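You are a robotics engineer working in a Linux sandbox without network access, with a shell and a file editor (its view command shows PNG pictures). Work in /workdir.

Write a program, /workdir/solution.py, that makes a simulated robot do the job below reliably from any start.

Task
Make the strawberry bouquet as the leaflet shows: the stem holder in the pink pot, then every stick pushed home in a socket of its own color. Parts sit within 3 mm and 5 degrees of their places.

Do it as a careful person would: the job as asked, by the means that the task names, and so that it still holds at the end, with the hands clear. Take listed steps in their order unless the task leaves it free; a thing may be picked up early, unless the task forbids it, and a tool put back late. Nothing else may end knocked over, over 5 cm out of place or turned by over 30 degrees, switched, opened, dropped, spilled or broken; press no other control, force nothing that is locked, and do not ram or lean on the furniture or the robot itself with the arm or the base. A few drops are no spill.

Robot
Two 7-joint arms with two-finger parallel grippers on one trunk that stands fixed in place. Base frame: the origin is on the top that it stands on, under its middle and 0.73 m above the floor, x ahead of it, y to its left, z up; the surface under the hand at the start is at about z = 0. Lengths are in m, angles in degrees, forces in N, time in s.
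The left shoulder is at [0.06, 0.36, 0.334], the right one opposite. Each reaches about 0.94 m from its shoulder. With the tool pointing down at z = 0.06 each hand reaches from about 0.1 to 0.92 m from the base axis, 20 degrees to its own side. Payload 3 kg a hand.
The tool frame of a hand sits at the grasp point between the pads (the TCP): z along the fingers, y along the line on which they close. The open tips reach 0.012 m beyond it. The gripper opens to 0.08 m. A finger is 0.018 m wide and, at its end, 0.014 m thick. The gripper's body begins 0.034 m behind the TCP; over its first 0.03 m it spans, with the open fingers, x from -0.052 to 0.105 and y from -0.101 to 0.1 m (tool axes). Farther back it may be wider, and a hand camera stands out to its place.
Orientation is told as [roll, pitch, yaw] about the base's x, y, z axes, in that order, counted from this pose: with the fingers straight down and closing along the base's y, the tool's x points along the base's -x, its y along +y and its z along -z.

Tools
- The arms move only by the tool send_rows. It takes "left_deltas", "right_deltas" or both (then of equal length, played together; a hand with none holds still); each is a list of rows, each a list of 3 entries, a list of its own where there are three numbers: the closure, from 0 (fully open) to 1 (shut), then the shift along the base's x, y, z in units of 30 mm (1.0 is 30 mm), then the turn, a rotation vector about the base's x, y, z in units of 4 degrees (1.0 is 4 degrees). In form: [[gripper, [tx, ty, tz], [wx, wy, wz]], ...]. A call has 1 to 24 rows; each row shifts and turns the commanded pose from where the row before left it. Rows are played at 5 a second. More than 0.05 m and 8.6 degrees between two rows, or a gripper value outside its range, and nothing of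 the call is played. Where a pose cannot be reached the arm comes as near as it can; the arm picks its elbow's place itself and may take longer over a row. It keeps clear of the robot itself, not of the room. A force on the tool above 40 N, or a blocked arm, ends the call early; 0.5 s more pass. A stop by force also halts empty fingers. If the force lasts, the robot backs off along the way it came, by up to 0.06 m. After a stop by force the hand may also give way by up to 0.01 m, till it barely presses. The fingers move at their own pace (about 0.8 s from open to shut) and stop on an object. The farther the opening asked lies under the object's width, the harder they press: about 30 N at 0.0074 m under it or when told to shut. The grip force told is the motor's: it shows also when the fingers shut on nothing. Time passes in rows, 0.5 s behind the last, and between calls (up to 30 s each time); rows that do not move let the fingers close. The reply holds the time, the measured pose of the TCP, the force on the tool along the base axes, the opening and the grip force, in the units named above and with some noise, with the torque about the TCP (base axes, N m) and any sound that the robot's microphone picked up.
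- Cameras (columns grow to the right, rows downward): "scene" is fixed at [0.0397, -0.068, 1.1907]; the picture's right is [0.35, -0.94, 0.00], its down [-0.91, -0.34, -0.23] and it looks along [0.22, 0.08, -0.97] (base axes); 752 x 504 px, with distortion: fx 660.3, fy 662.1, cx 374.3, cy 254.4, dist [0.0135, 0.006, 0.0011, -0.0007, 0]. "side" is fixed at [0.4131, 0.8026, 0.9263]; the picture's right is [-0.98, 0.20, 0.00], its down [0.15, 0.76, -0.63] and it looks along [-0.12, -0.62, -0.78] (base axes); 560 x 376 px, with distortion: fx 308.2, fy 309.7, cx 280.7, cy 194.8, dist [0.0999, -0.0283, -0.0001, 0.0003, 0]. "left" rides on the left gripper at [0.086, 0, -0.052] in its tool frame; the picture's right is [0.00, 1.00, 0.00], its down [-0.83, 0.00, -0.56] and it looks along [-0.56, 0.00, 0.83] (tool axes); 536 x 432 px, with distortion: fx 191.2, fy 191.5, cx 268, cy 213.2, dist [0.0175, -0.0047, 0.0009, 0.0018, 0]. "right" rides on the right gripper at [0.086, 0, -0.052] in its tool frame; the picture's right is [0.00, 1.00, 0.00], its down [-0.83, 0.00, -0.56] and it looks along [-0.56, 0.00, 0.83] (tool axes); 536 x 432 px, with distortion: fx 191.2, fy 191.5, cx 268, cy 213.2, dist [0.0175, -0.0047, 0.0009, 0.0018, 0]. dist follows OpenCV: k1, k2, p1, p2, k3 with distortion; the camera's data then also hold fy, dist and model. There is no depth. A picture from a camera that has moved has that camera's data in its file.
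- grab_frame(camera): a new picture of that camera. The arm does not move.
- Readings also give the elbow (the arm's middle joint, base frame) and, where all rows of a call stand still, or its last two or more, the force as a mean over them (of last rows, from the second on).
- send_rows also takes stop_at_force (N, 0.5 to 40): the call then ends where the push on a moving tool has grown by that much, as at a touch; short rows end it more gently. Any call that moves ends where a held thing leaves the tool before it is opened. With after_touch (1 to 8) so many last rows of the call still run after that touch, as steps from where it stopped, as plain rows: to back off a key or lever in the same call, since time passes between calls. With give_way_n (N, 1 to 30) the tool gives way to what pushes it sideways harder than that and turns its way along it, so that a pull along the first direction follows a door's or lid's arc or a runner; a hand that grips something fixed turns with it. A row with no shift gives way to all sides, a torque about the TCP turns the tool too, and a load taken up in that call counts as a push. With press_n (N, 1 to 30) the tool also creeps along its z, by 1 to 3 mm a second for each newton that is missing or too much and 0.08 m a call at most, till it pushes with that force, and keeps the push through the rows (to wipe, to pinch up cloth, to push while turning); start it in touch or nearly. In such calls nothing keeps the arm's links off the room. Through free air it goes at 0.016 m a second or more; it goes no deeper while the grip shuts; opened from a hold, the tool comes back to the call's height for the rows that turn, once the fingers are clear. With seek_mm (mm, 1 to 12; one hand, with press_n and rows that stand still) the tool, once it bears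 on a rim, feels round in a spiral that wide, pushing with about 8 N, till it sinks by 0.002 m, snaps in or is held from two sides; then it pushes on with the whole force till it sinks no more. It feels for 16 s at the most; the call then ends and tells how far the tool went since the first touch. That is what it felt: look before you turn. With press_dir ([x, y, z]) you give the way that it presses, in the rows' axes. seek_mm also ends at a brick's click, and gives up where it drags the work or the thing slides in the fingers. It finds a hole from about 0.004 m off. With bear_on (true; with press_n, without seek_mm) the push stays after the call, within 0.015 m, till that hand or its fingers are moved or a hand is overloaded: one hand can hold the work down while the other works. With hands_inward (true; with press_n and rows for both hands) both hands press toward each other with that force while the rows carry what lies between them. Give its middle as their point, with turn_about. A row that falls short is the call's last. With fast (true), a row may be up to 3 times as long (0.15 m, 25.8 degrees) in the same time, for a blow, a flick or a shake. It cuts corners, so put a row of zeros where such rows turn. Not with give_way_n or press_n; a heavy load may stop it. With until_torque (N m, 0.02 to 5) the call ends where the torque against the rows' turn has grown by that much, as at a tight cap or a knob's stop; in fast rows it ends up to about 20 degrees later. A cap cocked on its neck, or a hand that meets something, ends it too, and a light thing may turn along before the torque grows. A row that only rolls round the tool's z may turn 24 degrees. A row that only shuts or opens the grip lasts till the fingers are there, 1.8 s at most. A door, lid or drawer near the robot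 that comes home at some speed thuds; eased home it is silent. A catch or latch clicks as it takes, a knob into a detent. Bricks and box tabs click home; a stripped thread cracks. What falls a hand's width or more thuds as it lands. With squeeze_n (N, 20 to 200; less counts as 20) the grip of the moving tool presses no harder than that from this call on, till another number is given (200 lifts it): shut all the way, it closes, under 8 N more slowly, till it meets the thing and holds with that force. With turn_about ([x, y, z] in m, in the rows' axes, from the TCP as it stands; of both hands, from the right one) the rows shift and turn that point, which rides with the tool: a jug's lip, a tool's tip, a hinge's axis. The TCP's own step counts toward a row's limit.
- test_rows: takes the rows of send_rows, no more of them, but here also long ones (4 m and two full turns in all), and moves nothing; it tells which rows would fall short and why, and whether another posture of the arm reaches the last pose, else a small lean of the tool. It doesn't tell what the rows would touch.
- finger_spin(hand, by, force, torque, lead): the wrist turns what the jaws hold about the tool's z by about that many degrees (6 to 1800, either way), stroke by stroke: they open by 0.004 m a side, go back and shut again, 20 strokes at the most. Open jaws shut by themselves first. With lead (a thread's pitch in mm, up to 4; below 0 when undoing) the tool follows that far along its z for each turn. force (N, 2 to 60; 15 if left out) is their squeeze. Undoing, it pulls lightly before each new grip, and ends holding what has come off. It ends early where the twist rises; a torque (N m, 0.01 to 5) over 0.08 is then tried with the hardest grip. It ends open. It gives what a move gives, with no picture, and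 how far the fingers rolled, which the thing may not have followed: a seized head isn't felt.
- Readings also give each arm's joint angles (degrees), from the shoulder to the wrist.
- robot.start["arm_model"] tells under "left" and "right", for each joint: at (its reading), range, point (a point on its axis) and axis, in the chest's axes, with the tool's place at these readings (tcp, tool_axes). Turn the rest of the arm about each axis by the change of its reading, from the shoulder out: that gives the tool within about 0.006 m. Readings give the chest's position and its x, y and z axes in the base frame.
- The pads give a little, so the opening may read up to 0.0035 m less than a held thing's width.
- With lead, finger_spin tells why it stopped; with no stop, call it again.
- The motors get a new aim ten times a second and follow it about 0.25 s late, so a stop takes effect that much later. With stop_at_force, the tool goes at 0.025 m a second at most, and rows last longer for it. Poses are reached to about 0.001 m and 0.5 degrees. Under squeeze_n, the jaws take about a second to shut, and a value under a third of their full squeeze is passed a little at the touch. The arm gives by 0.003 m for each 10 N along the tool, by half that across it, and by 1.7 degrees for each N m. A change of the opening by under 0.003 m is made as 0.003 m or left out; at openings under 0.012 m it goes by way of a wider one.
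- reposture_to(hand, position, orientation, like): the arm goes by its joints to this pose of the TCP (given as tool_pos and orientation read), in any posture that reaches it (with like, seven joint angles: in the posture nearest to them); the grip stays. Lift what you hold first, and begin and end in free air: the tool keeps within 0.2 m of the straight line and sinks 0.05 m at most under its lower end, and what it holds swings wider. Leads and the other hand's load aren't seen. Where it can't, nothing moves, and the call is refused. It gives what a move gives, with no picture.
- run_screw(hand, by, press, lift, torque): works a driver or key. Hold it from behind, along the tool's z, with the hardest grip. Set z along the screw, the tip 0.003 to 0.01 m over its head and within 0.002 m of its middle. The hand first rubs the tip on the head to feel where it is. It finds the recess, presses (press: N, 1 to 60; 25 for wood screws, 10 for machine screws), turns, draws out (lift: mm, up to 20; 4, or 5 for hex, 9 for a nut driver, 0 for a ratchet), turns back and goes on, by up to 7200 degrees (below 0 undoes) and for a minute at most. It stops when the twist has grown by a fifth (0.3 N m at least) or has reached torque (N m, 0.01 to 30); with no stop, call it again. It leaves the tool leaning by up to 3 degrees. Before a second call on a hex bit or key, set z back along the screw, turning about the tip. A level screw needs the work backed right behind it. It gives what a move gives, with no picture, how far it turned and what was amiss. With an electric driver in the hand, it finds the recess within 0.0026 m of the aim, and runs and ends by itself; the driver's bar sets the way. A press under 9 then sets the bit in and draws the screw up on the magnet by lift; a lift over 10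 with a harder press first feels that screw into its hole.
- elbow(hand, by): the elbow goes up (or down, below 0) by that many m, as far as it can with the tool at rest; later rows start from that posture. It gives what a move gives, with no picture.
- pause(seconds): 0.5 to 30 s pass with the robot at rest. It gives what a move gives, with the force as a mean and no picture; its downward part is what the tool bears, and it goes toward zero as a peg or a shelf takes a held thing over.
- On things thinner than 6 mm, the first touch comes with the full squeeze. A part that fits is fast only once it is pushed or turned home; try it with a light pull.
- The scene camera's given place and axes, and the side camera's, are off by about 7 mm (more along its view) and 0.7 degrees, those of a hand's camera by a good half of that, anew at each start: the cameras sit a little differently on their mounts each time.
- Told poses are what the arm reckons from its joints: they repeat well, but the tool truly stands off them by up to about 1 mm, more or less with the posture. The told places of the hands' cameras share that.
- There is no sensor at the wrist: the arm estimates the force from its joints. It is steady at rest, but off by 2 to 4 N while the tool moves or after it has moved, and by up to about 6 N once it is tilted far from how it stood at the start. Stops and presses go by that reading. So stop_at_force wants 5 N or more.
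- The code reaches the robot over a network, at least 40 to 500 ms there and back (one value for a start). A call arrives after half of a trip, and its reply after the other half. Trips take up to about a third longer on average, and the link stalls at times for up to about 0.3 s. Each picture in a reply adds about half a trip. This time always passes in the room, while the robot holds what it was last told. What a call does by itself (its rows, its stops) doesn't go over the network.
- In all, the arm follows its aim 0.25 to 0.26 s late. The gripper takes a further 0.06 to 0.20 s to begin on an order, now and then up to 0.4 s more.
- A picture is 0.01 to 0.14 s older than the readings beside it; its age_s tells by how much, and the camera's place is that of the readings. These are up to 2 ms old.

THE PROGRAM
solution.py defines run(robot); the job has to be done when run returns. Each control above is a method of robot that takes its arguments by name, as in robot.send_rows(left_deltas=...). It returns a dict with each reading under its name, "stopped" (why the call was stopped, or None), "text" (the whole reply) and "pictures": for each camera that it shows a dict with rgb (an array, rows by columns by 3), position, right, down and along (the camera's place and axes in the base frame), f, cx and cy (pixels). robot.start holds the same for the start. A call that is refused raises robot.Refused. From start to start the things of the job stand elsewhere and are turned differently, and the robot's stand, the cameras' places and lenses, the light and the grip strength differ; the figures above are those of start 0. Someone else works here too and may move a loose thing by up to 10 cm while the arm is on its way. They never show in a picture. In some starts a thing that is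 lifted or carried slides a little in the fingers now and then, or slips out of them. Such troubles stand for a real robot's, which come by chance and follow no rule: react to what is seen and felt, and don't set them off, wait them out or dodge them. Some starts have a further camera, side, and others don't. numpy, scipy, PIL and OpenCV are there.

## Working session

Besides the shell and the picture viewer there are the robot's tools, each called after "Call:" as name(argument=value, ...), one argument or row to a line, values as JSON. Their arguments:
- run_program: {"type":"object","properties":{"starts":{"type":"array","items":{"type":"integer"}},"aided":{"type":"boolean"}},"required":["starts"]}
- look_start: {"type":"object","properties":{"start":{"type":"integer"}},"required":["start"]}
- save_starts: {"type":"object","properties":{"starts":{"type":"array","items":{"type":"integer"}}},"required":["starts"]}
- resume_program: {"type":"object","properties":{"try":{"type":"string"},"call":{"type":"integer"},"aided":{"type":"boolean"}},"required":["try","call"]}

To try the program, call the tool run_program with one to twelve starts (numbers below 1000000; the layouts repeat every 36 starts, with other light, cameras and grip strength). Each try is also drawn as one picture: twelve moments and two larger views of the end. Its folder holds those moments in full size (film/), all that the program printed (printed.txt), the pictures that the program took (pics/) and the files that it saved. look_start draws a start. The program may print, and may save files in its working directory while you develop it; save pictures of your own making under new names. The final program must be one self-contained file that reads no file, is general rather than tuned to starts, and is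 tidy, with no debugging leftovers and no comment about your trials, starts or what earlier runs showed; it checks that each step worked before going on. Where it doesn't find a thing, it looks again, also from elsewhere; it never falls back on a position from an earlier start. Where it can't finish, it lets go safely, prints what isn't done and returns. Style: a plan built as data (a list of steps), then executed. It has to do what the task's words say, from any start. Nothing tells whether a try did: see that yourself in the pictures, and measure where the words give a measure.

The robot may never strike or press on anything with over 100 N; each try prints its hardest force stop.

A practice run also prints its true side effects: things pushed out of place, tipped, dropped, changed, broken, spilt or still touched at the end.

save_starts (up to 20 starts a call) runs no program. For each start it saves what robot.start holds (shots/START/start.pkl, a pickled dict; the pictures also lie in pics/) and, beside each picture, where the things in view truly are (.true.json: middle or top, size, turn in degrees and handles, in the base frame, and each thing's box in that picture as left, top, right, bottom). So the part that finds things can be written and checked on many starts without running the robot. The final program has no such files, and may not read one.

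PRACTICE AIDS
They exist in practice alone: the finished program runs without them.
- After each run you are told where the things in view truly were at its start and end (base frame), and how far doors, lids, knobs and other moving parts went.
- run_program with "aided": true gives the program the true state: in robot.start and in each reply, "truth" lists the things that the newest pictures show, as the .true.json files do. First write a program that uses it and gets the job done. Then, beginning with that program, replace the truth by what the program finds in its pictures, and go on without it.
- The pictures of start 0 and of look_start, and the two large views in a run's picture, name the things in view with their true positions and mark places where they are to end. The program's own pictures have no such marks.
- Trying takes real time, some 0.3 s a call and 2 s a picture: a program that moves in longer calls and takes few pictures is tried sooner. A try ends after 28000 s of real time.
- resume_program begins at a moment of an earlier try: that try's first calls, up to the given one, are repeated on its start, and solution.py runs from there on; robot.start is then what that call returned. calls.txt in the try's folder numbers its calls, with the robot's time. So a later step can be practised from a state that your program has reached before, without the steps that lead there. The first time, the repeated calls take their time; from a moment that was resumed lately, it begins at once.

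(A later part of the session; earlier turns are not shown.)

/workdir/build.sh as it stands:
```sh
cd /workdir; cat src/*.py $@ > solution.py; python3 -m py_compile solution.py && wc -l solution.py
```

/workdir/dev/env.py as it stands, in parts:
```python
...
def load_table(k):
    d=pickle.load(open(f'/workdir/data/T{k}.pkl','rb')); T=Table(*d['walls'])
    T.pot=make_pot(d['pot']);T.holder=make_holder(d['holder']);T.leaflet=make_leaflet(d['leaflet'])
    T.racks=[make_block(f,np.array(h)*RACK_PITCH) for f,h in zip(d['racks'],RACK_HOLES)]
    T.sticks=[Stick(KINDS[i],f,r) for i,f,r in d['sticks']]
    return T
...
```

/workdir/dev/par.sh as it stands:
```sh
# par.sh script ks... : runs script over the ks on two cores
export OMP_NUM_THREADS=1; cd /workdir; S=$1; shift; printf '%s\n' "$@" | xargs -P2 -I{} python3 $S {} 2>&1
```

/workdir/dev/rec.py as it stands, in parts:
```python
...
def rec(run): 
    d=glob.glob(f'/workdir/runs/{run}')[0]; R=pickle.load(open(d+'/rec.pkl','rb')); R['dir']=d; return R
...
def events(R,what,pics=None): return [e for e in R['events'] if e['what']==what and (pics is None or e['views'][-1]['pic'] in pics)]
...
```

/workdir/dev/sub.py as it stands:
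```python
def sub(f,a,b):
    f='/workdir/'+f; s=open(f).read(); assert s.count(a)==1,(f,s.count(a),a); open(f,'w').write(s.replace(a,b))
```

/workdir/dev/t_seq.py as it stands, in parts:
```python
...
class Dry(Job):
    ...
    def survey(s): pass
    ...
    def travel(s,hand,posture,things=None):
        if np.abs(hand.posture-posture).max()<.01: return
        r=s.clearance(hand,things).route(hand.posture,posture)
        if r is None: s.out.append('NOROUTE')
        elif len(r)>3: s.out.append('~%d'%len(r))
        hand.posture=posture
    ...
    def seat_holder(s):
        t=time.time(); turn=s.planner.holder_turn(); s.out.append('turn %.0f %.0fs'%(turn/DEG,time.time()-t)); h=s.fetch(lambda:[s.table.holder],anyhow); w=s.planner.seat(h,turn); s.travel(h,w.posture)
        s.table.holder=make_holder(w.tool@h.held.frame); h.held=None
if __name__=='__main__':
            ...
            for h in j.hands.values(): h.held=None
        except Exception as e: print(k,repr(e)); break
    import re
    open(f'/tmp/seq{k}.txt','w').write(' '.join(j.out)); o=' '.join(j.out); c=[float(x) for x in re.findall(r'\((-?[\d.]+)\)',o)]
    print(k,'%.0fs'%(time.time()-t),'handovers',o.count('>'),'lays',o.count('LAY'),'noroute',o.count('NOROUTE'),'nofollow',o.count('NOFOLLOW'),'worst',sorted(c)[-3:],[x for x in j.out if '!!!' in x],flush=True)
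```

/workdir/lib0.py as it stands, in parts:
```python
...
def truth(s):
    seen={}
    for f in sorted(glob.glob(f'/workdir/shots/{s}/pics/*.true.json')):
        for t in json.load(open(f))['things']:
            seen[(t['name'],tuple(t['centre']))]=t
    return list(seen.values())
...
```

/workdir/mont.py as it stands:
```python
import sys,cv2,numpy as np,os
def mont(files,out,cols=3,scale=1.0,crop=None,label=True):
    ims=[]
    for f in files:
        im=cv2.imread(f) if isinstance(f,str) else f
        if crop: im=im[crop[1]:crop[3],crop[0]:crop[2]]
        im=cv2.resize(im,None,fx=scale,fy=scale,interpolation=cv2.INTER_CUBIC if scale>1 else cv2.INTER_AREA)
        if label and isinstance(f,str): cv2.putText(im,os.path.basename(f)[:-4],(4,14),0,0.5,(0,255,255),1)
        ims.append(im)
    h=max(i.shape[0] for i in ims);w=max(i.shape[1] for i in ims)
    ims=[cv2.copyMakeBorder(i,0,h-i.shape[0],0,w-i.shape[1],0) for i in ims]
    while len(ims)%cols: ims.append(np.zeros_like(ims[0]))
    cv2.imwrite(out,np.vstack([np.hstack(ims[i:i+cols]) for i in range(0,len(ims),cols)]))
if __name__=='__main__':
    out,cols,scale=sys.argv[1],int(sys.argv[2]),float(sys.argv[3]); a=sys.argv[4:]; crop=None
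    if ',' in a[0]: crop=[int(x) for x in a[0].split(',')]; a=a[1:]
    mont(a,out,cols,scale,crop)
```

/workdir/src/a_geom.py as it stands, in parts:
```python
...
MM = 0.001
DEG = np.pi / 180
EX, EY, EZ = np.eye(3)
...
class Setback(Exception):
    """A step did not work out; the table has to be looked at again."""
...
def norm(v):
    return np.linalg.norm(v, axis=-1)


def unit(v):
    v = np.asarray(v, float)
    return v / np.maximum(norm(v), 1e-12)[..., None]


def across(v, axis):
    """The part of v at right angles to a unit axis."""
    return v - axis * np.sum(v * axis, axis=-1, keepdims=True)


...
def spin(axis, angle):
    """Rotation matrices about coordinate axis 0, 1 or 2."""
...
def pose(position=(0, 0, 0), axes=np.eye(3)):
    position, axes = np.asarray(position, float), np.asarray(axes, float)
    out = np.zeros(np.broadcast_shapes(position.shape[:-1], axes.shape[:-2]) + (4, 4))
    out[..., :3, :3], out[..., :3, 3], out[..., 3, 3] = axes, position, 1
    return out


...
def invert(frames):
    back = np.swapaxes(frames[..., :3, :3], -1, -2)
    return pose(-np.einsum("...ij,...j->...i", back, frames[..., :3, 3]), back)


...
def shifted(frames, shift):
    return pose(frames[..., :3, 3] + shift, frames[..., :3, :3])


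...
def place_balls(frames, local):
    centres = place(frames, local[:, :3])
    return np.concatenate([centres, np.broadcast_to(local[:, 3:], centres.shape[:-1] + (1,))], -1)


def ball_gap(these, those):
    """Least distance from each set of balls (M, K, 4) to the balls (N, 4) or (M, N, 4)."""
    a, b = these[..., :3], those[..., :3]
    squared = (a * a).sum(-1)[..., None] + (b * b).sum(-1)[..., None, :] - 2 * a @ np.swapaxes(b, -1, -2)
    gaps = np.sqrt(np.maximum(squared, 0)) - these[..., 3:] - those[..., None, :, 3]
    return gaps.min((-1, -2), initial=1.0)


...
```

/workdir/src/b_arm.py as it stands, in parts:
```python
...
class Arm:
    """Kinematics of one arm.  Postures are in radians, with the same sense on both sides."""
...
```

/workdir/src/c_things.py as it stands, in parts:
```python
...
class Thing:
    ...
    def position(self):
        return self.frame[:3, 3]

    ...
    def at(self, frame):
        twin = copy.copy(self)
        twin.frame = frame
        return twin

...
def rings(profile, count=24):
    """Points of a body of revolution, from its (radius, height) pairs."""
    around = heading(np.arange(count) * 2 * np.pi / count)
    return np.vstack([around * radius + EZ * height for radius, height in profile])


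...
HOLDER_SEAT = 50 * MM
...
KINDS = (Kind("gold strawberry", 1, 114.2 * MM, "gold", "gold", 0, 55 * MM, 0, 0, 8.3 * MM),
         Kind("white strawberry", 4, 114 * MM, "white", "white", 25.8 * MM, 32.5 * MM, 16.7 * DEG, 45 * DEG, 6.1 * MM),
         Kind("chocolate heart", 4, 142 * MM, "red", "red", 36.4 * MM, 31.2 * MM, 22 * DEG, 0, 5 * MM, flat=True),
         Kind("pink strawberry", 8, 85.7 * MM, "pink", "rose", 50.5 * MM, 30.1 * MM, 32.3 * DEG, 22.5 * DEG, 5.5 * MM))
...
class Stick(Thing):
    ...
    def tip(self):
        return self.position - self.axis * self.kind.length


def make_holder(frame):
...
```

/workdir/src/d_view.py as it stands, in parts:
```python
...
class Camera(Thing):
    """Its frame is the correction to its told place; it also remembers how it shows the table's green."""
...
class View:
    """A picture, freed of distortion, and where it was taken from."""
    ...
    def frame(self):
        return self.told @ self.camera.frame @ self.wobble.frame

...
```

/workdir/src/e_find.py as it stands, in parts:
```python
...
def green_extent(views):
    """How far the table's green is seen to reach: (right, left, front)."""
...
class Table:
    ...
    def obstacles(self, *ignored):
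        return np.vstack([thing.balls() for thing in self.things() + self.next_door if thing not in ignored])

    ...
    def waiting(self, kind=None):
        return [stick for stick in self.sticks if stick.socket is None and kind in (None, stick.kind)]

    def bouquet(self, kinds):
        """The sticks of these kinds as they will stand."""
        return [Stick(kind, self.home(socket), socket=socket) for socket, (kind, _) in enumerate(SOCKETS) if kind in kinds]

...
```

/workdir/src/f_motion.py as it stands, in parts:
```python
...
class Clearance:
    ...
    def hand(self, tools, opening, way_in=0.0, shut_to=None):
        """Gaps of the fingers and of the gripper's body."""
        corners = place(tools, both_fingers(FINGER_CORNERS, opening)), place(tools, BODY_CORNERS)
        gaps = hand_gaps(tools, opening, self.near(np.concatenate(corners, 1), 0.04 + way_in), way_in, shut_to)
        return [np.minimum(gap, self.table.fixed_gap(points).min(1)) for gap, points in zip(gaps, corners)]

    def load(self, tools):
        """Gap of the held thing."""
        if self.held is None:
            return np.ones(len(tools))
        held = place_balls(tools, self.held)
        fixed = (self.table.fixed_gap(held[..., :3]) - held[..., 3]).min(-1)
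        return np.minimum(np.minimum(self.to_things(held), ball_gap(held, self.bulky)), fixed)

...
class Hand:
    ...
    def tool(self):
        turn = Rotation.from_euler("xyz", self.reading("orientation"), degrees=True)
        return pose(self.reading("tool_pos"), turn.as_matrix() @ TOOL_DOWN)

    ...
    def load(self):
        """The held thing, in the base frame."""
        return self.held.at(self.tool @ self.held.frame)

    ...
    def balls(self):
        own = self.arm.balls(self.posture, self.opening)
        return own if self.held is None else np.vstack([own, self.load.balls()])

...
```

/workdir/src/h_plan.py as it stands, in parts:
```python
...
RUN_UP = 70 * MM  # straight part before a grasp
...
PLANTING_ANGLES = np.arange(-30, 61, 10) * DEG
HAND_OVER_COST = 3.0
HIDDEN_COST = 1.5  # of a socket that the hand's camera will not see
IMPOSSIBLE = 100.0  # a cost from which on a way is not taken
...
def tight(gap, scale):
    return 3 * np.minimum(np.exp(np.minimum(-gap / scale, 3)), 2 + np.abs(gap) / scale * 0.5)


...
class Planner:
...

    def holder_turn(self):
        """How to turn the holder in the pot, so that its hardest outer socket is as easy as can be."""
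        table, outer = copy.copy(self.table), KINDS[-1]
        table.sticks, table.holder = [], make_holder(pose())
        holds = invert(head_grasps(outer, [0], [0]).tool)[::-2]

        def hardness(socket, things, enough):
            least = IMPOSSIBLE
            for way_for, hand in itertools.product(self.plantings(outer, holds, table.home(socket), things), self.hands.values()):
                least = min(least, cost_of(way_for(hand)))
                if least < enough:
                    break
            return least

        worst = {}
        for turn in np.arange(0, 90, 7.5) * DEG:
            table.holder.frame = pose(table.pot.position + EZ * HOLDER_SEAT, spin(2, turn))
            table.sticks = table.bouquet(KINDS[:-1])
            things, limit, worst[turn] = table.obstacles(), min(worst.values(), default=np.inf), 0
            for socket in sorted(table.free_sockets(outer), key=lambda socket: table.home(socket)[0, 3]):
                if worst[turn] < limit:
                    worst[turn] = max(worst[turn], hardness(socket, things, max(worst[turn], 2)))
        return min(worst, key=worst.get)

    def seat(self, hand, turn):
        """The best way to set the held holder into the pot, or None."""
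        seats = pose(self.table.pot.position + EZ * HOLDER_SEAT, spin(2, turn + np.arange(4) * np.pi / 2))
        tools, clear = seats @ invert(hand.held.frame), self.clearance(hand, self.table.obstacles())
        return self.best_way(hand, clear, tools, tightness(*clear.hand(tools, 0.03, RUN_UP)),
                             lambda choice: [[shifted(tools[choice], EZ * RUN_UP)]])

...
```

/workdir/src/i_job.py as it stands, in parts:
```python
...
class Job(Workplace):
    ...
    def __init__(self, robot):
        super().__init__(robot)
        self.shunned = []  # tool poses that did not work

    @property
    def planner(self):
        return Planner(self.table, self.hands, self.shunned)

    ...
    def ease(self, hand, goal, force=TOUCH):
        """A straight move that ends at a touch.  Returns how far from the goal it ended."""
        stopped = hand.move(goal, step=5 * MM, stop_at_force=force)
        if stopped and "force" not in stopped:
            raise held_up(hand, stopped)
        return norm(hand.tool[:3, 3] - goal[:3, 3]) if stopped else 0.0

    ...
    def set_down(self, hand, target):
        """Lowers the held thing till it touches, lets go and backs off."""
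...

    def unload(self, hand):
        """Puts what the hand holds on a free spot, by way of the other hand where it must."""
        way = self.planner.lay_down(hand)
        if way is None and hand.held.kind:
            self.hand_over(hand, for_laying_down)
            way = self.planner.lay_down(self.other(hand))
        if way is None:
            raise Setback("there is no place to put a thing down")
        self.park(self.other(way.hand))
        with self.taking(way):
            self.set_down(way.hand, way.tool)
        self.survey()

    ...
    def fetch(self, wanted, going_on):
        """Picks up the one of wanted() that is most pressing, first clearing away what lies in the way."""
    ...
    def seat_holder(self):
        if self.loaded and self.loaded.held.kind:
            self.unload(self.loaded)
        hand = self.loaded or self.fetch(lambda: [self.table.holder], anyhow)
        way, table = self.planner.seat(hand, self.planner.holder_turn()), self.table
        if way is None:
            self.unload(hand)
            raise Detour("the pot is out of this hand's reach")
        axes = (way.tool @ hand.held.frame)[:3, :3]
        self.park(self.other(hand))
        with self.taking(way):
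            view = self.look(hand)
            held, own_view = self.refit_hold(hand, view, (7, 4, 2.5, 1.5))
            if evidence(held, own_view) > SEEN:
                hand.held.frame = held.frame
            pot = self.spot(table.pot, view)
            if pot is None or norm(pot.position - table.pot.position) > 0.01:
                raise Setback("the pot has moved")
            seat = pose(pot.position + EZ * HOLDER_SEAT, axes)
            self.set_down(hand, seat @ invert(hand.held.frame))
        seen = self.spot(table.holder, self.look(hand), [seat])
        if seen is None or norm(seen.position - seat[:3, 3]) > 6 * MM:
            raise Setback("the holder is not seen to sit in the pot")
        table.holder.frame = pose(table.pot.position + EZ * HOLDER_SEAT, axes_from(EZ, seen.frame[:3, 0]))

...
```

```bash
cd /workdir; cat > /tmp/e2.py <<'EOF'
exec(open('dev/sub.py').read())
sub('src/h_plan.py','''    def holder_turn(self):
        """How to turn the holder in the pot, so that its hardest outer socket is as easy as can be."""
        table, outer = copy.copy(self.table), KINDS[-1]
''','''    def pot_shift(self):
        """How to draw the pot away from a shoulder that leaves no room to work on that side of the bouquet."""
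        table = self.table
        shifts = np.vstack([np.zeros(3), rings([(POT_PLAY * share, 0) for share in (0.4, 0.7, 1)])])
        pots = place_balls(shifted(table.pot.frame, shifts), table.pot.filling)
        room = np.min([norm((table.pot.position + shifts - hand.arm.shoulder)[:, :2]) for hand in self.hands.values()], 0)
        to_racks, to_any = (ball_gap(pots, some) for some in (table.obstacles(table.pot, *table.sticks), table.obstacles(table.pot)))
        costs = (np.maximum(ELBOW_ROOM - room, 0) ** 2 / 0.015 ** 2 + 2 * norm(shifts) / POT_PLAY + 0.3 * tight(to_any, 0.01)
                 + IMPOSSIBLE * (to_racks < min(to_racks[0], 4 * MM)))
        return shifts[np.argmin(costs)] * (room[0] < ELBOW_ROOM)

    def holder_turn(self, shift):
        """How to turn the holder in the shifted pot, so that its hardest outer socket is as easy as can be."""
        table, outer = copy.copy(self.table), KINDS[-1]
        table.pot = table.pot.at(shifted(table.pot.frame, shift))
''')
sub('src/h_plan.py','''    def seat(self, hand, turn):
        """The best way to set the held holder into the pot, or None."""
        seats = pose(self.table.pot.position + EZ * HOLDER_SEAT, spin(2, turn + np.arange(4) * np.pi / 2))
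''','''    def seat(self, hand, shift):
        """The best way to set the held holder into the pot and to shift both, or None."""
        seats = pose(self.table.pot.position + EZ * HOLDER_SEAT, spin(2, self.holder_turn(shift) + np.arange(4) * np.pi / 2))
''')
sub('src/h_plan.py',"lambda choice: [[shifted(tools[choice], EZ * RUN_UP)]])","lambda choice: ([shifted(tools[choice], EZ * RUN_UP)], [shifted(tools[choice], shift)]))")
sub('src/h_plan.py',"HAND_OVER_COST = 3.0\n","ELBOW_ROOM = 0.385  # how far from a shoulder the pot should stand\nPOT_PLAY = 43 * MM  # how far the pot may be shifted for that\nHAND_OVER_COST = 3.0\n")
sub('src/h_plan.py',"[0], [0]).tool)[::-2]","[0], [0]).tool)[::2]")
sub('src/i_job.py','''        way, table = self.planner.seat(hand, self.planner.holder_turn()), self.table
''','''        shift = np.zeros(3) if self.pot_drawn else self.planner.pot_shift()
        way, table = self.planner.seat(hand, shift), self.table
''')
sub('src/i_job.py','''            self.set_down(hand, seat @ invert(hand.held.frame))
''','''            if shift.any():
                self.draw_pot(hand, seat @ invert(hand.held.frame), shift)
                return self.survey()
            self.set_down(hand, seat @ invert(hand.held.frame))
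''')
sub('src/i_job.py','''    def unload(self, hand):''','''    def draw_pot(self, hand, target, shift):
        """Sets the held holder into the pot, and on the way slides the pot with it."""
        above = shifted(target, EZ * 3 * MM)
        self.ease(hand, shifted(target, EZ * 0.03))
        if self.ease(hand, above) > 3 * MM:
            raise Setback("the holder does not go into the pot")
        self.pot_drawn = True
        self.ease(hand, shifted(above, shift), 15)
        self.set_down(hand, shifted(target, across(hand.tool[:3, 3] - target[:3, 3], EZ) - unit(shift) * MM))

    def unload(self, hand):''')
sub('src/i_job.py',"""        self.shunned = []  # tool poses that did not work
""","""        self.shunned = []  # tool poses that did not work
        self.pot_drawn = False
""")
sub('dev/t_seq.py',"t=time.time(); turn=s.planner.holder_turn(); s.out.append('turn %.0f %.0fs'%(turn/DEG,time.time()-t)); h=s.fetch(lambda:[s.table.holder],anyhow); w=s.planner.seat(h,turn); s.travel(h,w.posture)\n        s.table.holder=make_holder(w.tool@h.held.frame)",
 "h=s.fetch(lambda:[s.table.holder],anyhow); sh=s.planner.pot_shift(); w=s.planner.seat(h,sh); s.travel(h,w.posture); s.table.pot.frame=shifted(s.table.pot.frame,sh); s.sh=sh\n        s.table.holder=make_holder(shifted(w.tool@h.held.frame,sh))")
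sub('dev/t_seq.py',"'handovers',","'shift',(j.sh[:2]*1e3).round(),'handovers',")
sub('dev/t_seq.py',"except Exception as e: print(k,repr(e)); break","except Exception as e: import traceback; print(k,traceback.format_exc()[-500:]); break")
EOF
python3 /tmp/e2.py; time bash dev/par.sh dev/t_seq.py 2 5 9 23 8 10 22 11 | tail -30 | cut -c1-300
```

```text
5 44s shift [37. 22.] handovers 7 lays 0 noroute 0 nofollow 0 worst [5.4, 10.9, 17.9] []
2 59s shift [30. 30.] handovers 11 lays 1 noroute 0 nofollow 0 worst [7.6, 7.9, 9.1] []
9 52s shift [ 22. -37.] handovers 8 lays 0 noroute 0 nofollow 0 worst [7.3, 9.3, 10.5] []
23 45s shift [37. 22.] handovers 10 lays 0 noroute 0 nofollow 0 worst [6.0, 6.3, 9.6] []
8 58s shift [29. -8.] handovers 9 lays 0 noroute 0 nofollow 0 worst [7.3, 9.0, 12.8] []
10 55s shift [26. 15.] handovers 7 lays 0 noroute 0 nofollow 0 worst [5.6, 5.7, 8.4] []
11 52s shift [-4. 17.] handovers 6 lays 0 noroute 0 nofollow 0 worst [7.3, 7.6, 8.8] []
22 67s shift [ 37. -22.] handovers 12 lays 4 noroute 0 nofollow 1 worst [6.3, 8.6, 9.2] ['!!! the next thing is out of reach']
real	3m42.590s
user	7m0.765s
sys	0m9.009s
```

```bash
cd /workdir; python3 - <<'EOF'
exec(open('dev/sub.py').read())
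sub('src/h_plan.py',"""        costs = (np.maximum(ELBOW_ROOM - room, 0) ** 2 / 0.015 ** 2 + 2 * norm(shifts) / POT_PLAY + 0.3 * tight(to_any, 0.01)
                 + IMPOSSIBLE * (to_racks < min(to_racks[0], 4 * MM)))
        return shifts[np.argmin(costs)] * (room[0] < ELBOW_ROOM)
""","""        costs = ((np.maximum(ELBOW_ROOM - room, 0) / 0.015) ** 2 + 3 * (norm(shifts) / POT_PLAY) ** 0.3 + 0.3 * tight(to_any, 0.01)
                 + IMPOSSIBLE * (to_racks < min(to_racks[0], 4 * MM)))
        return shifts[np.argmin(costs)]
""")
EOF
cat /tmp/seq22.txt | cut -c1-900; echo; time bash dev/par.sh dev/t_seq.py 22 11 8 10 12 13 14 15 16 17 18 19 20 21 24 7 | tail -30 | cut -c1-300
```

```text
| holder:lH0(0.1) | w:rH40(1.0) LAY[ 0.31 -0.5 ](5.5) | w:rH60(1.1) LAY[ 0.36 -0.49](4.9) | w:lH40(2.1) LAY[0.42 0.4 ](3.8) | r:lS89(4.7) LAY[0.51 0.43](5.8) !!! the next thing is out of reach | w:lH-10(0.7) 4(0.0) | w:rH60(2.9) >lS-70(4.9) >rH50(3.1) 3(0.0) | w:lS70(5.0) >rH-10(1.2) 2(0.0) | w:lS-119(8.6) >rH-10(1.3) 1(0.1) | r:lH-10(0.6) 5(0.0) | r:lH10(0.6) 6(0.1) | r:lS90(5.2) >rH40(2.1) 8(0.0) | r:rS87(6.3) >lH-30(1.9) 7(0.0) | p:lH-10(0.7) 9(0.0) | p:rH-30(0.8) NOFOLLOW 15(0.1) | p:rH-10(0.9) 12(0.3) | p:rS90(3.7) >lH0(0.7) 16(0.0) | p:lS90(3.7) >rH-10(0.8) 11(0.0) | p:lS110(3.9) >rH30(0.8) 10(0.2) | p:lS-90(5.2) >rH-30(1.2) 14(0.0) | p:rH-61(9.2)* >lS-110(5.4) >rH-20(1.4) 13(0.1)

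11 70s shift [0. 0.] handovers 6 lays 0 noroute 0 nofollow 0 worst [7.2, 7.4, 9.2] []
22 81s shift [0. 0.] handovers 11 lays 4 noroute 0 nofollow 0 worst [7.5, 9.2, 15.5] ['!!! the next thing is out of reach']
8 59s shift [29. -8.] handovers 9 lays 0 noroute 0 nofollow 0 worst [7.3, 9.0, 12.8] []
10 57s shift [26. 15.] handovers 7 lays 0 noroute 0 nofollow 0 worst [5.6, 5.7, 8.4] []
12 59s shift [0. 0.] handovers 9 lays 0 noroute 0 nofollow 0 worst [5.7, 6.0, 11.7] ['!!! the next thing is not in sight']
13 52s shift [0. 0.] handovers 6 lays 0 noroute 0 nofollow 0 worst [6.0, 7.4, 8.9] []
14 51s shift [0. 0.] handovers 11 lays 1 noroute 0 nofollow 0 worst [6.6, 7.3, 11.6] []
15 51s shift [0. 0.] handovers 8 lays 0 noroute 0 nofollow 0 worst [5.9, 6.3, 7.4] []
16 44s shift [0. 0.] handovers 5 lays 0 noroute 0 nofollow 0 worst [5.3, 6.7, 8.8] []
17 43s shift [0. 0.] handovers 6 lays 0 noroute 0 nofollow 0 worst [6.8, 6.9, 8.5] []
19 55s shift [0. 0.] handovers 10 lays 0 noroute 0 nofollow 0 worst [6.7, 6.8, 18.8] []
18 56s shift [0. 0.] handovers 11 lays 0 noroute 0 nofollow 0 worst [7.1, 8.2, 8.7] []
21 39s shift [0. 0.] handovers 4 lays 0 noroute 0 nofollow 0 worst [5.6, 6.3, 7.6] []
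20 57s shift [0. 0.] handovers 8 lays 0 noroute 1 nofollow 0 worst [6.8, 7.6, 11.2] []
24 35s shift [0. 0.] handovers 7 lays 0 noroute 0 nofollow 0 worst [6.0, 7.0, 11.9] []
7 43s shift [0. 0.] handovers 7 lays 0 noroute 0 nofollow 0 worst [7.7, 7.7, 8.2] []
real	7m21.987s
user	13m52.032s
sys	0m17.111s
```

```bash
cd /workdir; sed -n 4,56p dev/env.py | grep -n "^def" ; python3 - <<'EOF'
exec(open('/workdir/dev/env.py').read())
T=load_table(22); g=T.waiting(KINDS[0])[0]; print(g.position.round(3),g.tip.round(3),T.pot.position.round(3),T.leaflet.position.round(3),T.leaflet.frame[:3,0].round(2))
print([(x['name'],np.round(x['centre'],3),x.get('tilt')) for x in truth(22) if x['name'].startswith('gold')][:2]) if isinstance(truth(22),list) else print(type(truth(22)))
im=cv2.imread('shots/22/pics/000_scene.png'); cv2.imwrite('v/a.png',cv2.resize(im[60:400,100:640],None,fx=2,fy=2,interpolation=cv2.INTER_CUBIC))
EOF
```

```text
4:def _take_best(s,guesses,needed,*a):
11:def survey_views(k):
27:def draw(v,things,scale=2,reach=2,gain=1.3):
35:def load_table(k):
44:def top_map(T,extra=(),s=520,label=''):
[ 0.212 -0.427  0.016] [ 0.204 -0.313  0.028] [ 0.316 -0.099 -0.   ] [ 0.521 -0.076 -0.   ] [ 1.    0.03 -0.  ]
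[('gold strawberry skewer', array([ 0.21 , -0.382,  0.02 ]), 96)]
```

View /workdir/v/a.png

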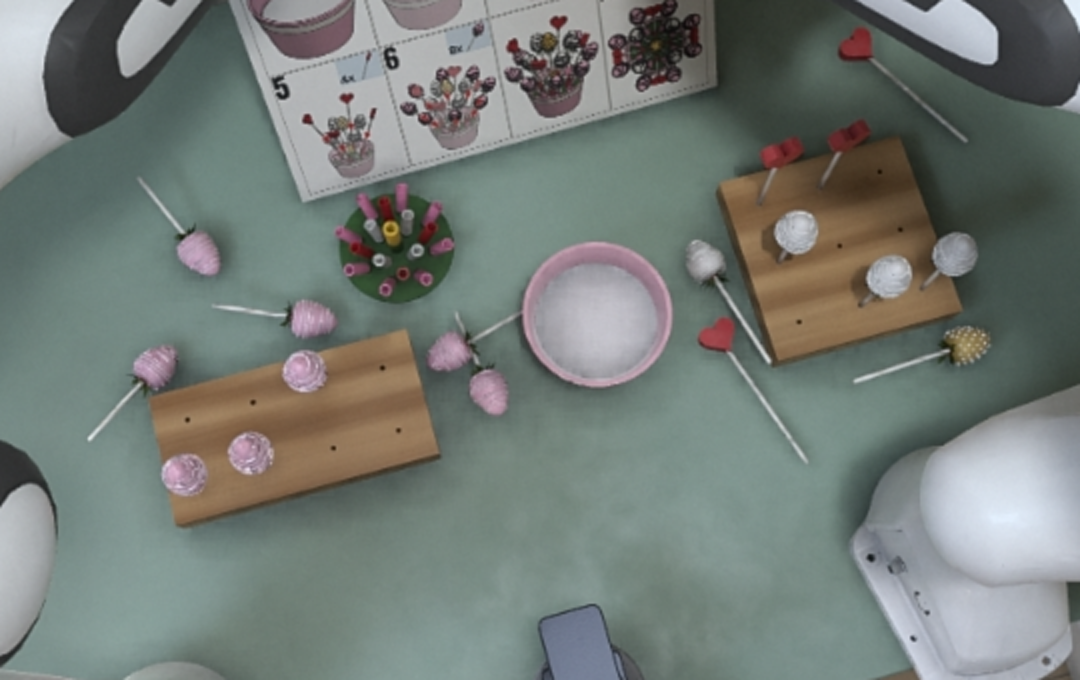

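```bash
cd /workdir
bash build.sh dev/hook.py; bash dev/par.sh dev/fake.py 2 4 | tail -12 | cut -c1-200
```

```text
2485 solution.py
 strawberry can be reached.
Setback: no socket for a pink strawberry can be reached.
Setback: no socket for a pink strawberry can be reached.
Setback: no socket for a pink strawberry can be reached.
Setback: no socket for a pink strawberry can be reached.
Setback: no socket for a pink strawberry can be reached.
Setback: no socket for a pink strawberry can be reached.
Setback: no socket for a pink strawberry can be reached.
Setback: no socket for a pink strawberry can be reached.
Setback: no socket for a pink strawberry can be reached.
Not done: 2 of the sockets for a pink strawberry are empty.
t 771 cpu 98 calls 1067 pics 296
```

Call:
run_program(
  starts=[61,62,64,65],
  aided=true,
)

```text
start 61: the program ran to its end; ended at 60 s after 26 calls; force stops 7, the hardest at 40 N; side effects: pressed on wally- with the arm or base; picture: runs/018_start61/film.png
truly, at the start (base frame, m): pink pot middle [0.304, -0.123, 0.038], turned -96.0 degrees; stem holder middle [0.448, -0.022, 0.028], turned -89.0 degrees; gold strawberry skewer middle [0.269, -0.224, 0.02], turned -85.0 degrees; white strawberry skewer middle [0.21, -0.268, 0.031], turned 73.0 degrees; white strawberry skewer middle [0.291, -0.256, 0.026], turned -86.0 degrees; white strawberry skewer middle [0.272, -0.451, 0.077], turned -60.0 degrees; white strawberry skewer middle [0.503, -0.094, 0.019], turned 4.0 degrees; pink strawberry skewer middle [0.262, 0.236, 0.063], turned -112.0 degrees; pink strawberry skewer middle [0.265, 0.178, 0.063], turned -96.0 degrees; pink strawberry skewer middle [0.259, -0.018, 0.023], turned -90.0 degrees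; pink strawberry skewer middle [0.267, 0.055, 0.063], turned -4.0 degrees; pink strawberry skewer middle [0.322, 0.239, 0.063], turned 133.0 degrees; pink strawberry skewer middle [0.446, 0.146, 0.023], turned 144.0 degrees; pink strawberry skewer middle [0.325, 0.119, 0.063], turned -82.0 degrees; pink strawberry skewer middle [0.327, 0.058, 0.063], turned -113.0 degrees; chocolate heart pick middle [0.331, -0.448, 0.084], turned 92.0 degrees
truly, at the end (base frame, m): pink pot middle [0.304, -0.123, 0.038], turned -96.0 degrees; stem holder middle [0.448, -0.022, 0.028], turned -89.0 degrees; gold strawberry skewer middle [0.269, -0.224, 0.02], turned -85.0 degrees; white strawberry skewer middle [0.21, -0.268, 0.031], turned 73.0 degrees; white strawberry skewer middle [0.291, -0.256, 0.026], turned -86.0 degrees; white strawberry skewer middle [0.272, -0.451, 0.077], turned -60.0 degrees; white strawberry skewer middle [0.503, -0.094, 0.019], turned 4.0 degrees; pink strawberry skewer middle [0.262, 0.236, 0.063], turned -112.0 degrees; pink strawberry skewer middle [0.265, 0.178, 0.063], turned -96.0 degrees; pink strawberry skewer middle [0.259, -0.018, 0.023], turned -90.0 degrees; pink strawberry skewer middle [0.267, 0.055, 0.063], turned -4.0 degrees; pink strawberry skewer middle [0.322, 0.239, 0.063], turned 133.0 degrees; pink strawberry skewer middle [0.446, 0.146, 0.023], turned 144.0 degrees; pink strawberry skewer middle [0.325, 0.119, 0.063], turned -82.0 degrees; pink strawberry skewer middle [0.327, 0.058, 0.063], turned -113.0 degrees; chocolate heart pick middle [0.331, -0.448, 0.084], turned 92.0 degrees
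hand was held up (stopped (left hand): the arm was blocked (hand on something outside); the 
Setback: the left hand was held up (stopped (left hand): the force on the tool passed its limit at 40 N (the r
Setback: the left hand was held up (stopped (left hand): the force on the tool passed its limit at 40 N (the r
Not done: the stem holder is not in the pot.
Not done: 1 of the sockets for a gold strawberry are empty.
Not done: 4 of the sockets for a white strawberry are empty.
Not done: 4 of the sockets for a chocolate heart are empty.
Not done: 8 of the sockets for a pink strawberry are empty.
t 59 cpu 1 calls 26 pics 0

start 62: the program ran to its end; ended at 1093 s after 616 calls; force stops 0; side effects: posy pink3 is still touched; picture: runs/018_start62/film.png
truly, at the start (base frame, m): pink pot middle [0.291, -0.042, 0.038], turned 76.0 degrees; stem holder middle [0.432, 0.129, 0.028], turned -91.0 degrees; gold strawberry skewer middle [0.279, -0.161, 0.026], turned 63.0 degrees; white strawberry skewer middle [0.278, -0.154, 0.022], turned -54.0 degrees; white strawberry skewer middle [0.271, -0.289, 0.077], turned 18.0 degrees; white strawberry skewer middle [0.272, -0.351, 0.077], turned -60.0 degrees; white strawberry skewer middle [0.359, -0.135, 0.022], turned -81.0 degrees; pink strawberry skewer middle [0.255, 0.347, 0.063], turned -111.0 degrees; pink strawberry skewer middle [0.26, 0.289, 0.063], turned -95.0 degrees; pink strawberry skewer middle [0.292, 0.325, 0.053], turned 17.0 degrees; pink strawberry skewer middle [0.212, 0.066, 0.023], turned -67.0 degrees; pink strawberry skewer middle [0.318, 0.349, 0.063], turned 134.0 degrees; pink strawberry skewer middle [0.321, 0.291, 0.063], turned -126.0 degrees; pink strawberry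 skewer middle [0.321, 0.232, 0.063], turned -81.0 degrees; pink strawberry skewer middle [0.324, 0.17, 0.063], turned -112.0 degrees; chocolate heart pick middle [0.331, -0.348, 0.084], turned 92.0 degrees
truly, at the end (base frame, m): pink pot middle [0.291, -0.042, 0.038], turned 76.0 degrees; stem holder middle [0.291, -0.042, 0.078], turned 8.0 degrees; gold strawberry skewer middle [0.293, -0.044, 0.15], turned -22.0 degrees; white strawberry skewer middle [0.257, -0.018, 0.124], turned 115.0 degrees; white strawberry skewer middle [0.266, -0.076, 0.124], turned 162.0 degrees; white strawberry skewer middle [0.324, -0.067, 0.124], turned 74.0 degrees; white strawberry skewer middle [0.316, -0.009, 0.124], turned -162.0 degrees; pink strawberry skewer middle [0.35, -0.006, 0.106], turned -80.0 degrees; pink strawberry skewer middle [0.358, -0.059, 0.106], turned -15.0 degrees; pink strawberry skewer middle [0.231, -0.078, 0.106], turned -105.0 degrees; pink strawberry skewer middle [0.383, 0.043, 0.287], turned 28.0 degrees; pink strawberry skewer middle [0.255, 0.018, 0.106], turned -115.0 degrees; pink strawberry skewer middle [0.223, -0.026, 0.106], turned 75.0 degrees; pink strawberry skewer middle [0.274, -0.11, 0.106], turned -178.0 degrees; pink strawberry skewer middle [0.327, -0.102, 0.106], turned -69.0 degrees; chocolate heart pick middle [0.282, 0.016, 0.129], turned 6.0 degrees
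 nothing moved).
Another way is needed: the stick has slid in the fingers.
Another way is needed: the stick has slid in the fingers.
Setback: the right hand has lost its load.
Another way is needed: the stick has slid in the fingers.
Another way is needed: the stick has turned in the fingers.
Another way is needed: the stick cannot be made out between the hands.
Another way is needed: the stick has turned in the fingers.
Another way is needed: the stick has turned in the fingers.
Traceback (most recent call last):
ValueError: zero-size array to reduction operation minimum which has no identity
t 1092 cpu 122 calls 615 pics 153

start 64: the program ran to its end; ended at 584 s after 337 calls; force stops 5, the hardest at 40 N; side effects: pressed on wally- with the arm or base; picture: runs/018_start64/film.png
truly, at the start (base frame, m): pink pot middle [0.272, -0.133, 0.038], turned -144.0 degrees; stem holder middle [0.443, -0.033, 0.028], turned 169.0 degrees; gold strawberry skewer middle [0.212, -0.383, 0.02], turned 172.0 degrees; white strawberry skewer middle [0.27, -0.33, 0.077], turned 175.0 degrees; white strawberry skewer middle [0.27, -0.391, 0.077], turned 18.0 degrees; white strawberry skewer middle [0.272, -0.451, 0.077], turned -60.0 degrees; white strawberry skewer middle [0.306, -0.246, 0.022], turned -64.0 degrees; pink strawberry skewer middle [0.144, 0.197, 0.026], turned 144.0 degrees; pink strawberry skewer middle [0.272, 0.172, 0.063], turned -100.0 degrees; pink strawberry skewer middle [0.301, 0.1, 0.059], turned -170.0 degrees; pink strawberry skewer middle [0.27, 0.049, 0.063], turned -6.0 degrees; pink strawberry skewer middle [0.523, 0.465, 0.012], turned -17.0 degrees; pink strawberry skewer middle [0.33, 0.169, 0.063], turned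 -129.0 degrees; pink strawberry skewer middle [0.332, 0.111, 0.063], turned -83.0 degrees; pink strawberry skewer middle [0.318, 0.002, 0.023], turned 91.0 degrees; chocolate heart pick middle [0.214, -0.271, 0.006], turned 152.0 degrees
truly, at the end (base frame, m): pink pot middle [0.3, -0.105, 0.038], turned -145.0 degrees; stem holder middle [0.3, -0.104, 0.078], turned 134.0 degrees; gold strawberry skewer middle [0.302, -0.106, 0.15], turned -147.0 degrees; white strawberry skewer middle [0.3, -0.146, 0.124], turned 61.0 degrees; white strawberry skewer middle [0.342, -0.105, 0.124], turned -59.0 degrees; white strawberry skewer middle [0.301, -0.063, 0.124], turned 20.0 degrees; white strawberry skewer middle [0.524, 0.276, 0.022], turned 152.0 degrees; pink strawberry skewer middle [0.144, 0.197, 0.026], turned 144.0 degrees; pink strawberry skewer middle [0.272, 0.172, 0.063], turned -100.0 degrees; pink strawberry skewer middle [0.301, 0.1, 0.059], turned -170.0 degrees; pink strawberry skewer middle [0.27, 0.049, 0.063], turned -6.0 degrees; pink strawberry skewer middle [0.523, 0.465, 0.012], turned -17.0 degrees; pink strawberry skewer middle [0.33, 0.169, 0.063], turned -129.0 degrees; pink strawberry skewer middle [0.332, 0.111, 0.063], turned -83.0 degrees; pink strawberry skewer middle [0.318, 0.002, 0.023], turned 91.0 degrees; chocolate heart pick middle [0.214, -0.271, 0.006], turned 152.0 degrees
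as held up (stopped (left hand): the arm was blocked (hand on something outside); the 
Setback: the left hand was held up (stopped (left hand): the force on the tool passed its limit at 40 N (the r
Setback: the left hand was held up (stopped (left hand): the arm was blocked (hand on something outside); the 
Setback: the left hand was held up (stopped (left hand): the arm was blocked (hand on something outside); the 
Not done: 1 of the sockets for a white strawberry are empty.
Not done: 4 of the sockets for a chocolate heart are empty.
Not done: 8 of the sockets for a pink strawberry are empty.
t 584 cpu 77 calls 337 pics 85

start 65: the program ran to its end; ended at 1660 s after 880 calls; force stops 0; side effects: posy pink0 broken; picture: runs/018_start65/film.png
truly, at the start (base frame, m): pink pot middle [0.313, -0.056, 0.038], turned -106.0 degrees; stem holder middle [0.449, 0.11, 0.028], turned -90.0 degrees; gold strawberry skewer middle [0.329, -0.29, 0.077], turned 121.0 degrees; white strawberry skewer middle [0.24, -0.187, 0.022], turned 136.0 degrees; white strawberry skewer middle [0.27, -0.291, 0.077], turned 18.0 degrees; white strawberry skewer middle [0.272, -0.351, 0.077], turned -60.0 degrees; white strawberry skewer middle [0.33, -0.229, 0.077], turned 124.0 degrees; pink strawberry skewer middle [0.321, 0.28, 0.056], turned 136.0 degrees; pink strawberry skewer middle [0.482, 0.193, 0.023], turned -94.0 degrees; pink strawberry skewer middle [0.27, 0.211, 0.063], turned 148.0 degrees; pink strawberry skewer middle [0.272, 0.149, 0.063], turned -6.0 degrees; pink strawberry skewer middle [0.594, 0.358, 0.022], turned -70.0 degrees; pink strawberry skewer middle [0.33, 0.269, 0.063], turned -129.0 degrees; pink strawberry skewer middle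 [0.331, 0.212, 0.063], turned -80.0 degrees; pink strawberry skewer middle [0.218, 0.081, 0.023], turned -121.0 degrees; chocolate heart pick middle [0.22, -0.293, 0.006], turned -173.0 degrees
truly, at the end (base frame, m): pink pot middle [0.313, -0.056, 0.038], turned -106.0 degrees; stem holder middle [0.313, -0.055, 0.078], turned 142.0 degrees; gold strawberry skewer middle [0.312, -0.054, 0.15], turned 46.0 degrees; white strawberry skewer middle [0.307, -0.014, 0.124], turned -110.0 degrees; white strawberry skewer middle [0.318, -0.096, 0.124], turned -110.0 degrees; white strawberry skewer middle [0.354, -0.05, 0.124], turned -76.0 degrees; white strawberry skewer middle [0.271, -0.06, 0.124], turned -14.0 degrees; pink strawberry skewer middle [0.374, -0.021, 0.106], turned 139.0 degrees; pink strawberry skewer middle [0.278, 0.006, 0.106], turned 176.0 degrees; pink strawberry skewer middle [0.38, -0.074, 0.106], turned 102.0 degrees; pink strawberry skewer middle [0.294, -0.123, 0.106], turned -34.0 degrees; pink strawberry skewer middle [0.347, -0.116, 0.106], turned -55.0 degrees; pink strawberry skewer middle [0.245, -0.037, 0.106], turned -9.0 degrees; pink strawberry skewer middle [0.252, -0.09, 0.106], turned 116.0 degrees; pink strawberry skewer middle [0.332, 0.012, 0.106], turned 151.0 degrees; chocolate heart pick middle [0.266, -0.019, 0.129], turned 52.0 degrees
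Setback: the next thing is out of reach.
Setback: the next thing is out of reach.
Setback: the next thing is out of reach.
Setback: the next thing is out of reach.
Setback: the next thing is out of reach.
Setback: the next thing is out of reach.
Setback: the next thing is out of reach.
Another way is needed: the left hand was held up (refused: it found no way there; nothing moved).
Another way is needed: the stick has slid in the fingers.
Another way is needed: the stick has slid in the fingers.
t 1660 cpu 165 calls 879 pics 232
```

```bash
cd /workdir; head -c 1500 runs/018_start61/log.txt; echo; head -5 runs/018_start61/calls.txt | cut -c1-400; echo; grep -n -A12 Traceback runs/018_start62/log.txt | tail -3; tail -16 runs/018_start62/log.txt | grep -v '\^\^' | cut -c1-160
```

```text
8    stop: stopped (left hand): the arm was blocked (hand on something outside); the commanded pose is now the measured one
Setback: the left hand was held up (stopped (left hand): the arm was blocked (hand on something outside); the commanded pose is now the measured one).
Setback: the left hand was held up (stopped (left hand): the force on the tool passed its limit at 40 N (the readings are from after the stop); the commanded pose is now the measured one).
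17    stop: stopped (left hand): the arm was blocked (hand on something outside); the commanded pose is now the measured one
Setback: the left hand was held up (stopped (left hand): the arm was blocked (hand on something outside); the commanded pose is now the measured one).
Setback: the left hand was held up (stopped (left hand): the force on the tool passed its limit at 40 N (the readings are from after the stop); the commanded pose is now the measured one).
26    stop: stopped (left hand): the arm was blocked (hand on something outside); the commanded pose is now the measured one
Setback: the left hand was held up (stopped (left hand): the arm was blocked (hand on something outside); the commanded pose is now the measured one).
31    stop: stopped (left hand): the arm was blocked (hand on something outside); the commanded pose is now the measured one
Setback: the left hand was held up (stopped (left hand): the arm was blocked (hand on something outside); the commanded pose is now the measured one).
Setback: the left h
1 2.9 s reposture_to
2 5.6 s reposture_to
3 8.1 s reposture_to
4 10.0 s reposture_to
5 12.4 s reposture_to

305-  File "solution.py", line 2338, in carry_out
306-    getattr(job, self.action)(*[self.kind] * (self.kind is not None))
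307-    ~~~~~~~~~~~~~~~~~~~~~~~~~^^^^^^^^^^^^^^^^^^^^^^^^^^^^^^^^^^^^^^^^
  File "solution.py", line 2117, in hand_over
    ways = self.planner.hand_over(giver, going_on)
  File "solution.py", line 1944, in hand_over
    gap = np.min([*clear[hand].hand(tools[hand][some], 0.05, RUN_UP), clear[hand].load(tools[hand][some])], 0)
  File "solution.py", line 1134, in hand
    gaps = hand_gaps(tools, opening, self.near(np.concatenate(corners, 1), 0.04 + way_in), way_in, shut_to)
  File "solution.py", line 1119, in near
    low, high = points.reshape(-1, 3).min(0) - reach, points.reshape(-1, 3).max(0) + reach
    return umr_minimum(a, axis, None, out, keepdims, initial, where)
ValueError: zero-size array to reduction operation minimum which has no identity
```

View /workdir/runs/018_start61/film.png

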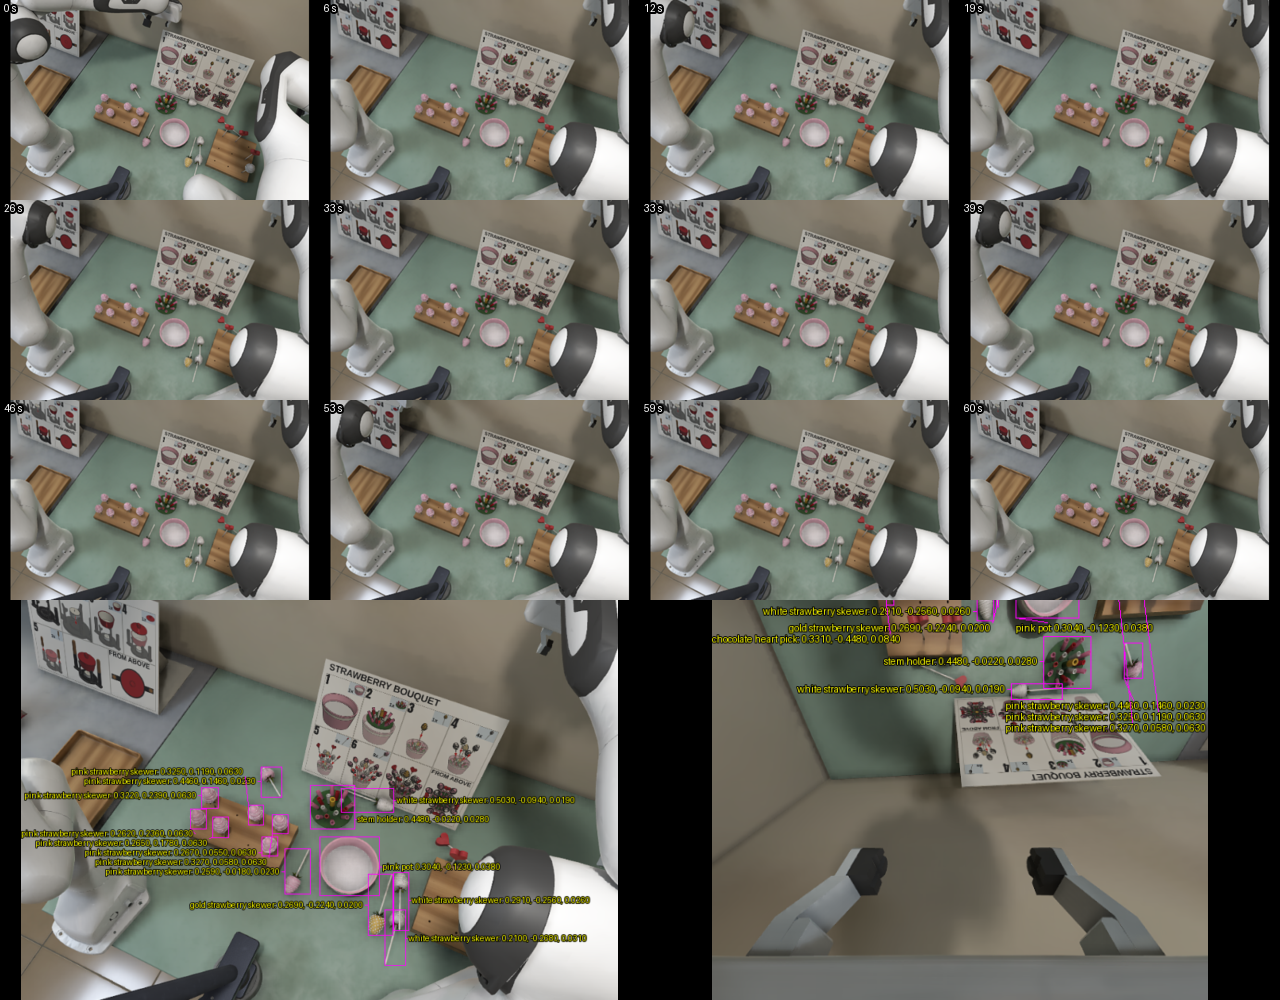

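```bash
cd /workdir; cat > /tmp/a.py <<'EOF'
exec(open('/workdir/dev/rec.py').read())
for run in ('018_start61','018_start64'):
    R=rec(run); S=R['start']; ext=green_extent([View(p,Camera()) for p in S['pictures'].values()]); print(run,list(S['pictures']),np.round(ext,3),[np.round(e['walls'],3) for e in events(R,'survey')])
    A=Arm('left',S); n=0
    for i,(c,kw,r) in enumerate(R['calls']):
        if r.get('stopped') and 'left' in r['stopped'] and c=='reposture_to' and n<2:
            n+=1; q=np.array(r['left_joint angles'])*DEG*A.sense; b=A.balls(q,.08); print(i,kw['position'] and np.round(kw['position'],3),r['left_tool_pos'],r['left_force'],'maxx',(b[:,0]+b[:,3]).max().round(3))
import glob
for k in range(36):
    from lib0 import load
    S=load(k); print(k,np.round(green_extent([View(p,Camera()) for p in S['pictures'].values()]),2),len(S['pictures']),end=';')
EOF
python3 /tmp/a.py 2>&1 | tail -20
```

```text
018_start61 ['scene', 'right', 'left', 'side'] [-0.76   0.628  0.896] []
2 [0.614 0.546 0.204] [0.6293, 0.507, 0.3429] [0.2, -0.9, 0.3] maxx 0.766
4 [0.598 0.579 0.204] [0.6204, 0.5184, 0.3566] [-1.5, 0.1, 0.2] maxx 0.766
018_start64 ['scene', 'right', 'left', 'side'] [-0.764  0.468  0.744] [array([-0.764,  0.484,  0.748]), array([-0.756,  0.48 ,  0.74 ]), array([-0.756,  0.84 ,  0.84 ]), array([-0.632,  0.896,  0.896])]
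298 [0.592 0.271 0.3  ] [0.5918, 0.2956, 0.3341] [0.1, 2.6, -1.1] maxx 0.765
303 [0.603 0.824 0.204] [0.633, 0.7189, 0.3264] [1.0, -1.7, -1.7] maxx 0.756
0 [-0.66  0.59  0.74] 4;1 [-0.66  0.59  0.74] 4;2 [-0.74  0.48  0.74] 4;3 [-0.66  0.58  0.74] 4;4 [-0.66  0.58  0.75] 4;5 [-0.76  0.48  0.74] 4;6 [-0.65  0.58  0.74] 4;7 [-0.71  0.53  0.74] 4;8 [-0.55  0.68  0.74] 4;9 [-0.56  0.68  0.74] 4;10 [-0.66  0.59  0.74] 4;11 [-0.64  0.58  0.74] 4;12 [-0.66  0.59  0.75] 4;13 [-0.65  0.58  0.74] 4;14 [-0.66  0.58  0.74] 4;15 [-0.64  0.58  0.74] 4;16 [-0.65  0.58  0.74] 4;17 [-0.66  0.58  0.74] 4;18 [-0.64  0.58  0.74] 4;19 [-0.6   0.63  0.69] 4;20 [-0.66  0.58  0.75] 4;21 [-0.66  0.57  0.74] 4;22 [-0.72  0.52  0.75] 4;23 [-0.76  0.48  0.74] 4;24 [-0.66  0.58  0.75] 4;25 [-0.75  0.48  0.75] 4;26 [-0.65  0.58  0.74] 4;27 [-0.52  0.67  0.74] 4;28 [-0.76  0.47  0.75] 4;29 [-0.67  0.58  0.76] 4;30 [-0.66  0.57  0.74] 4;31 [-0.56  0.67  0.74] 4;32 [-0.66  0.58  0.74] 4;33 [-0.67  0.57  0.74] 4;34 [-0.66  0.58  0.75] 4;35 [-0.66  0.58  0.75] 4;
```

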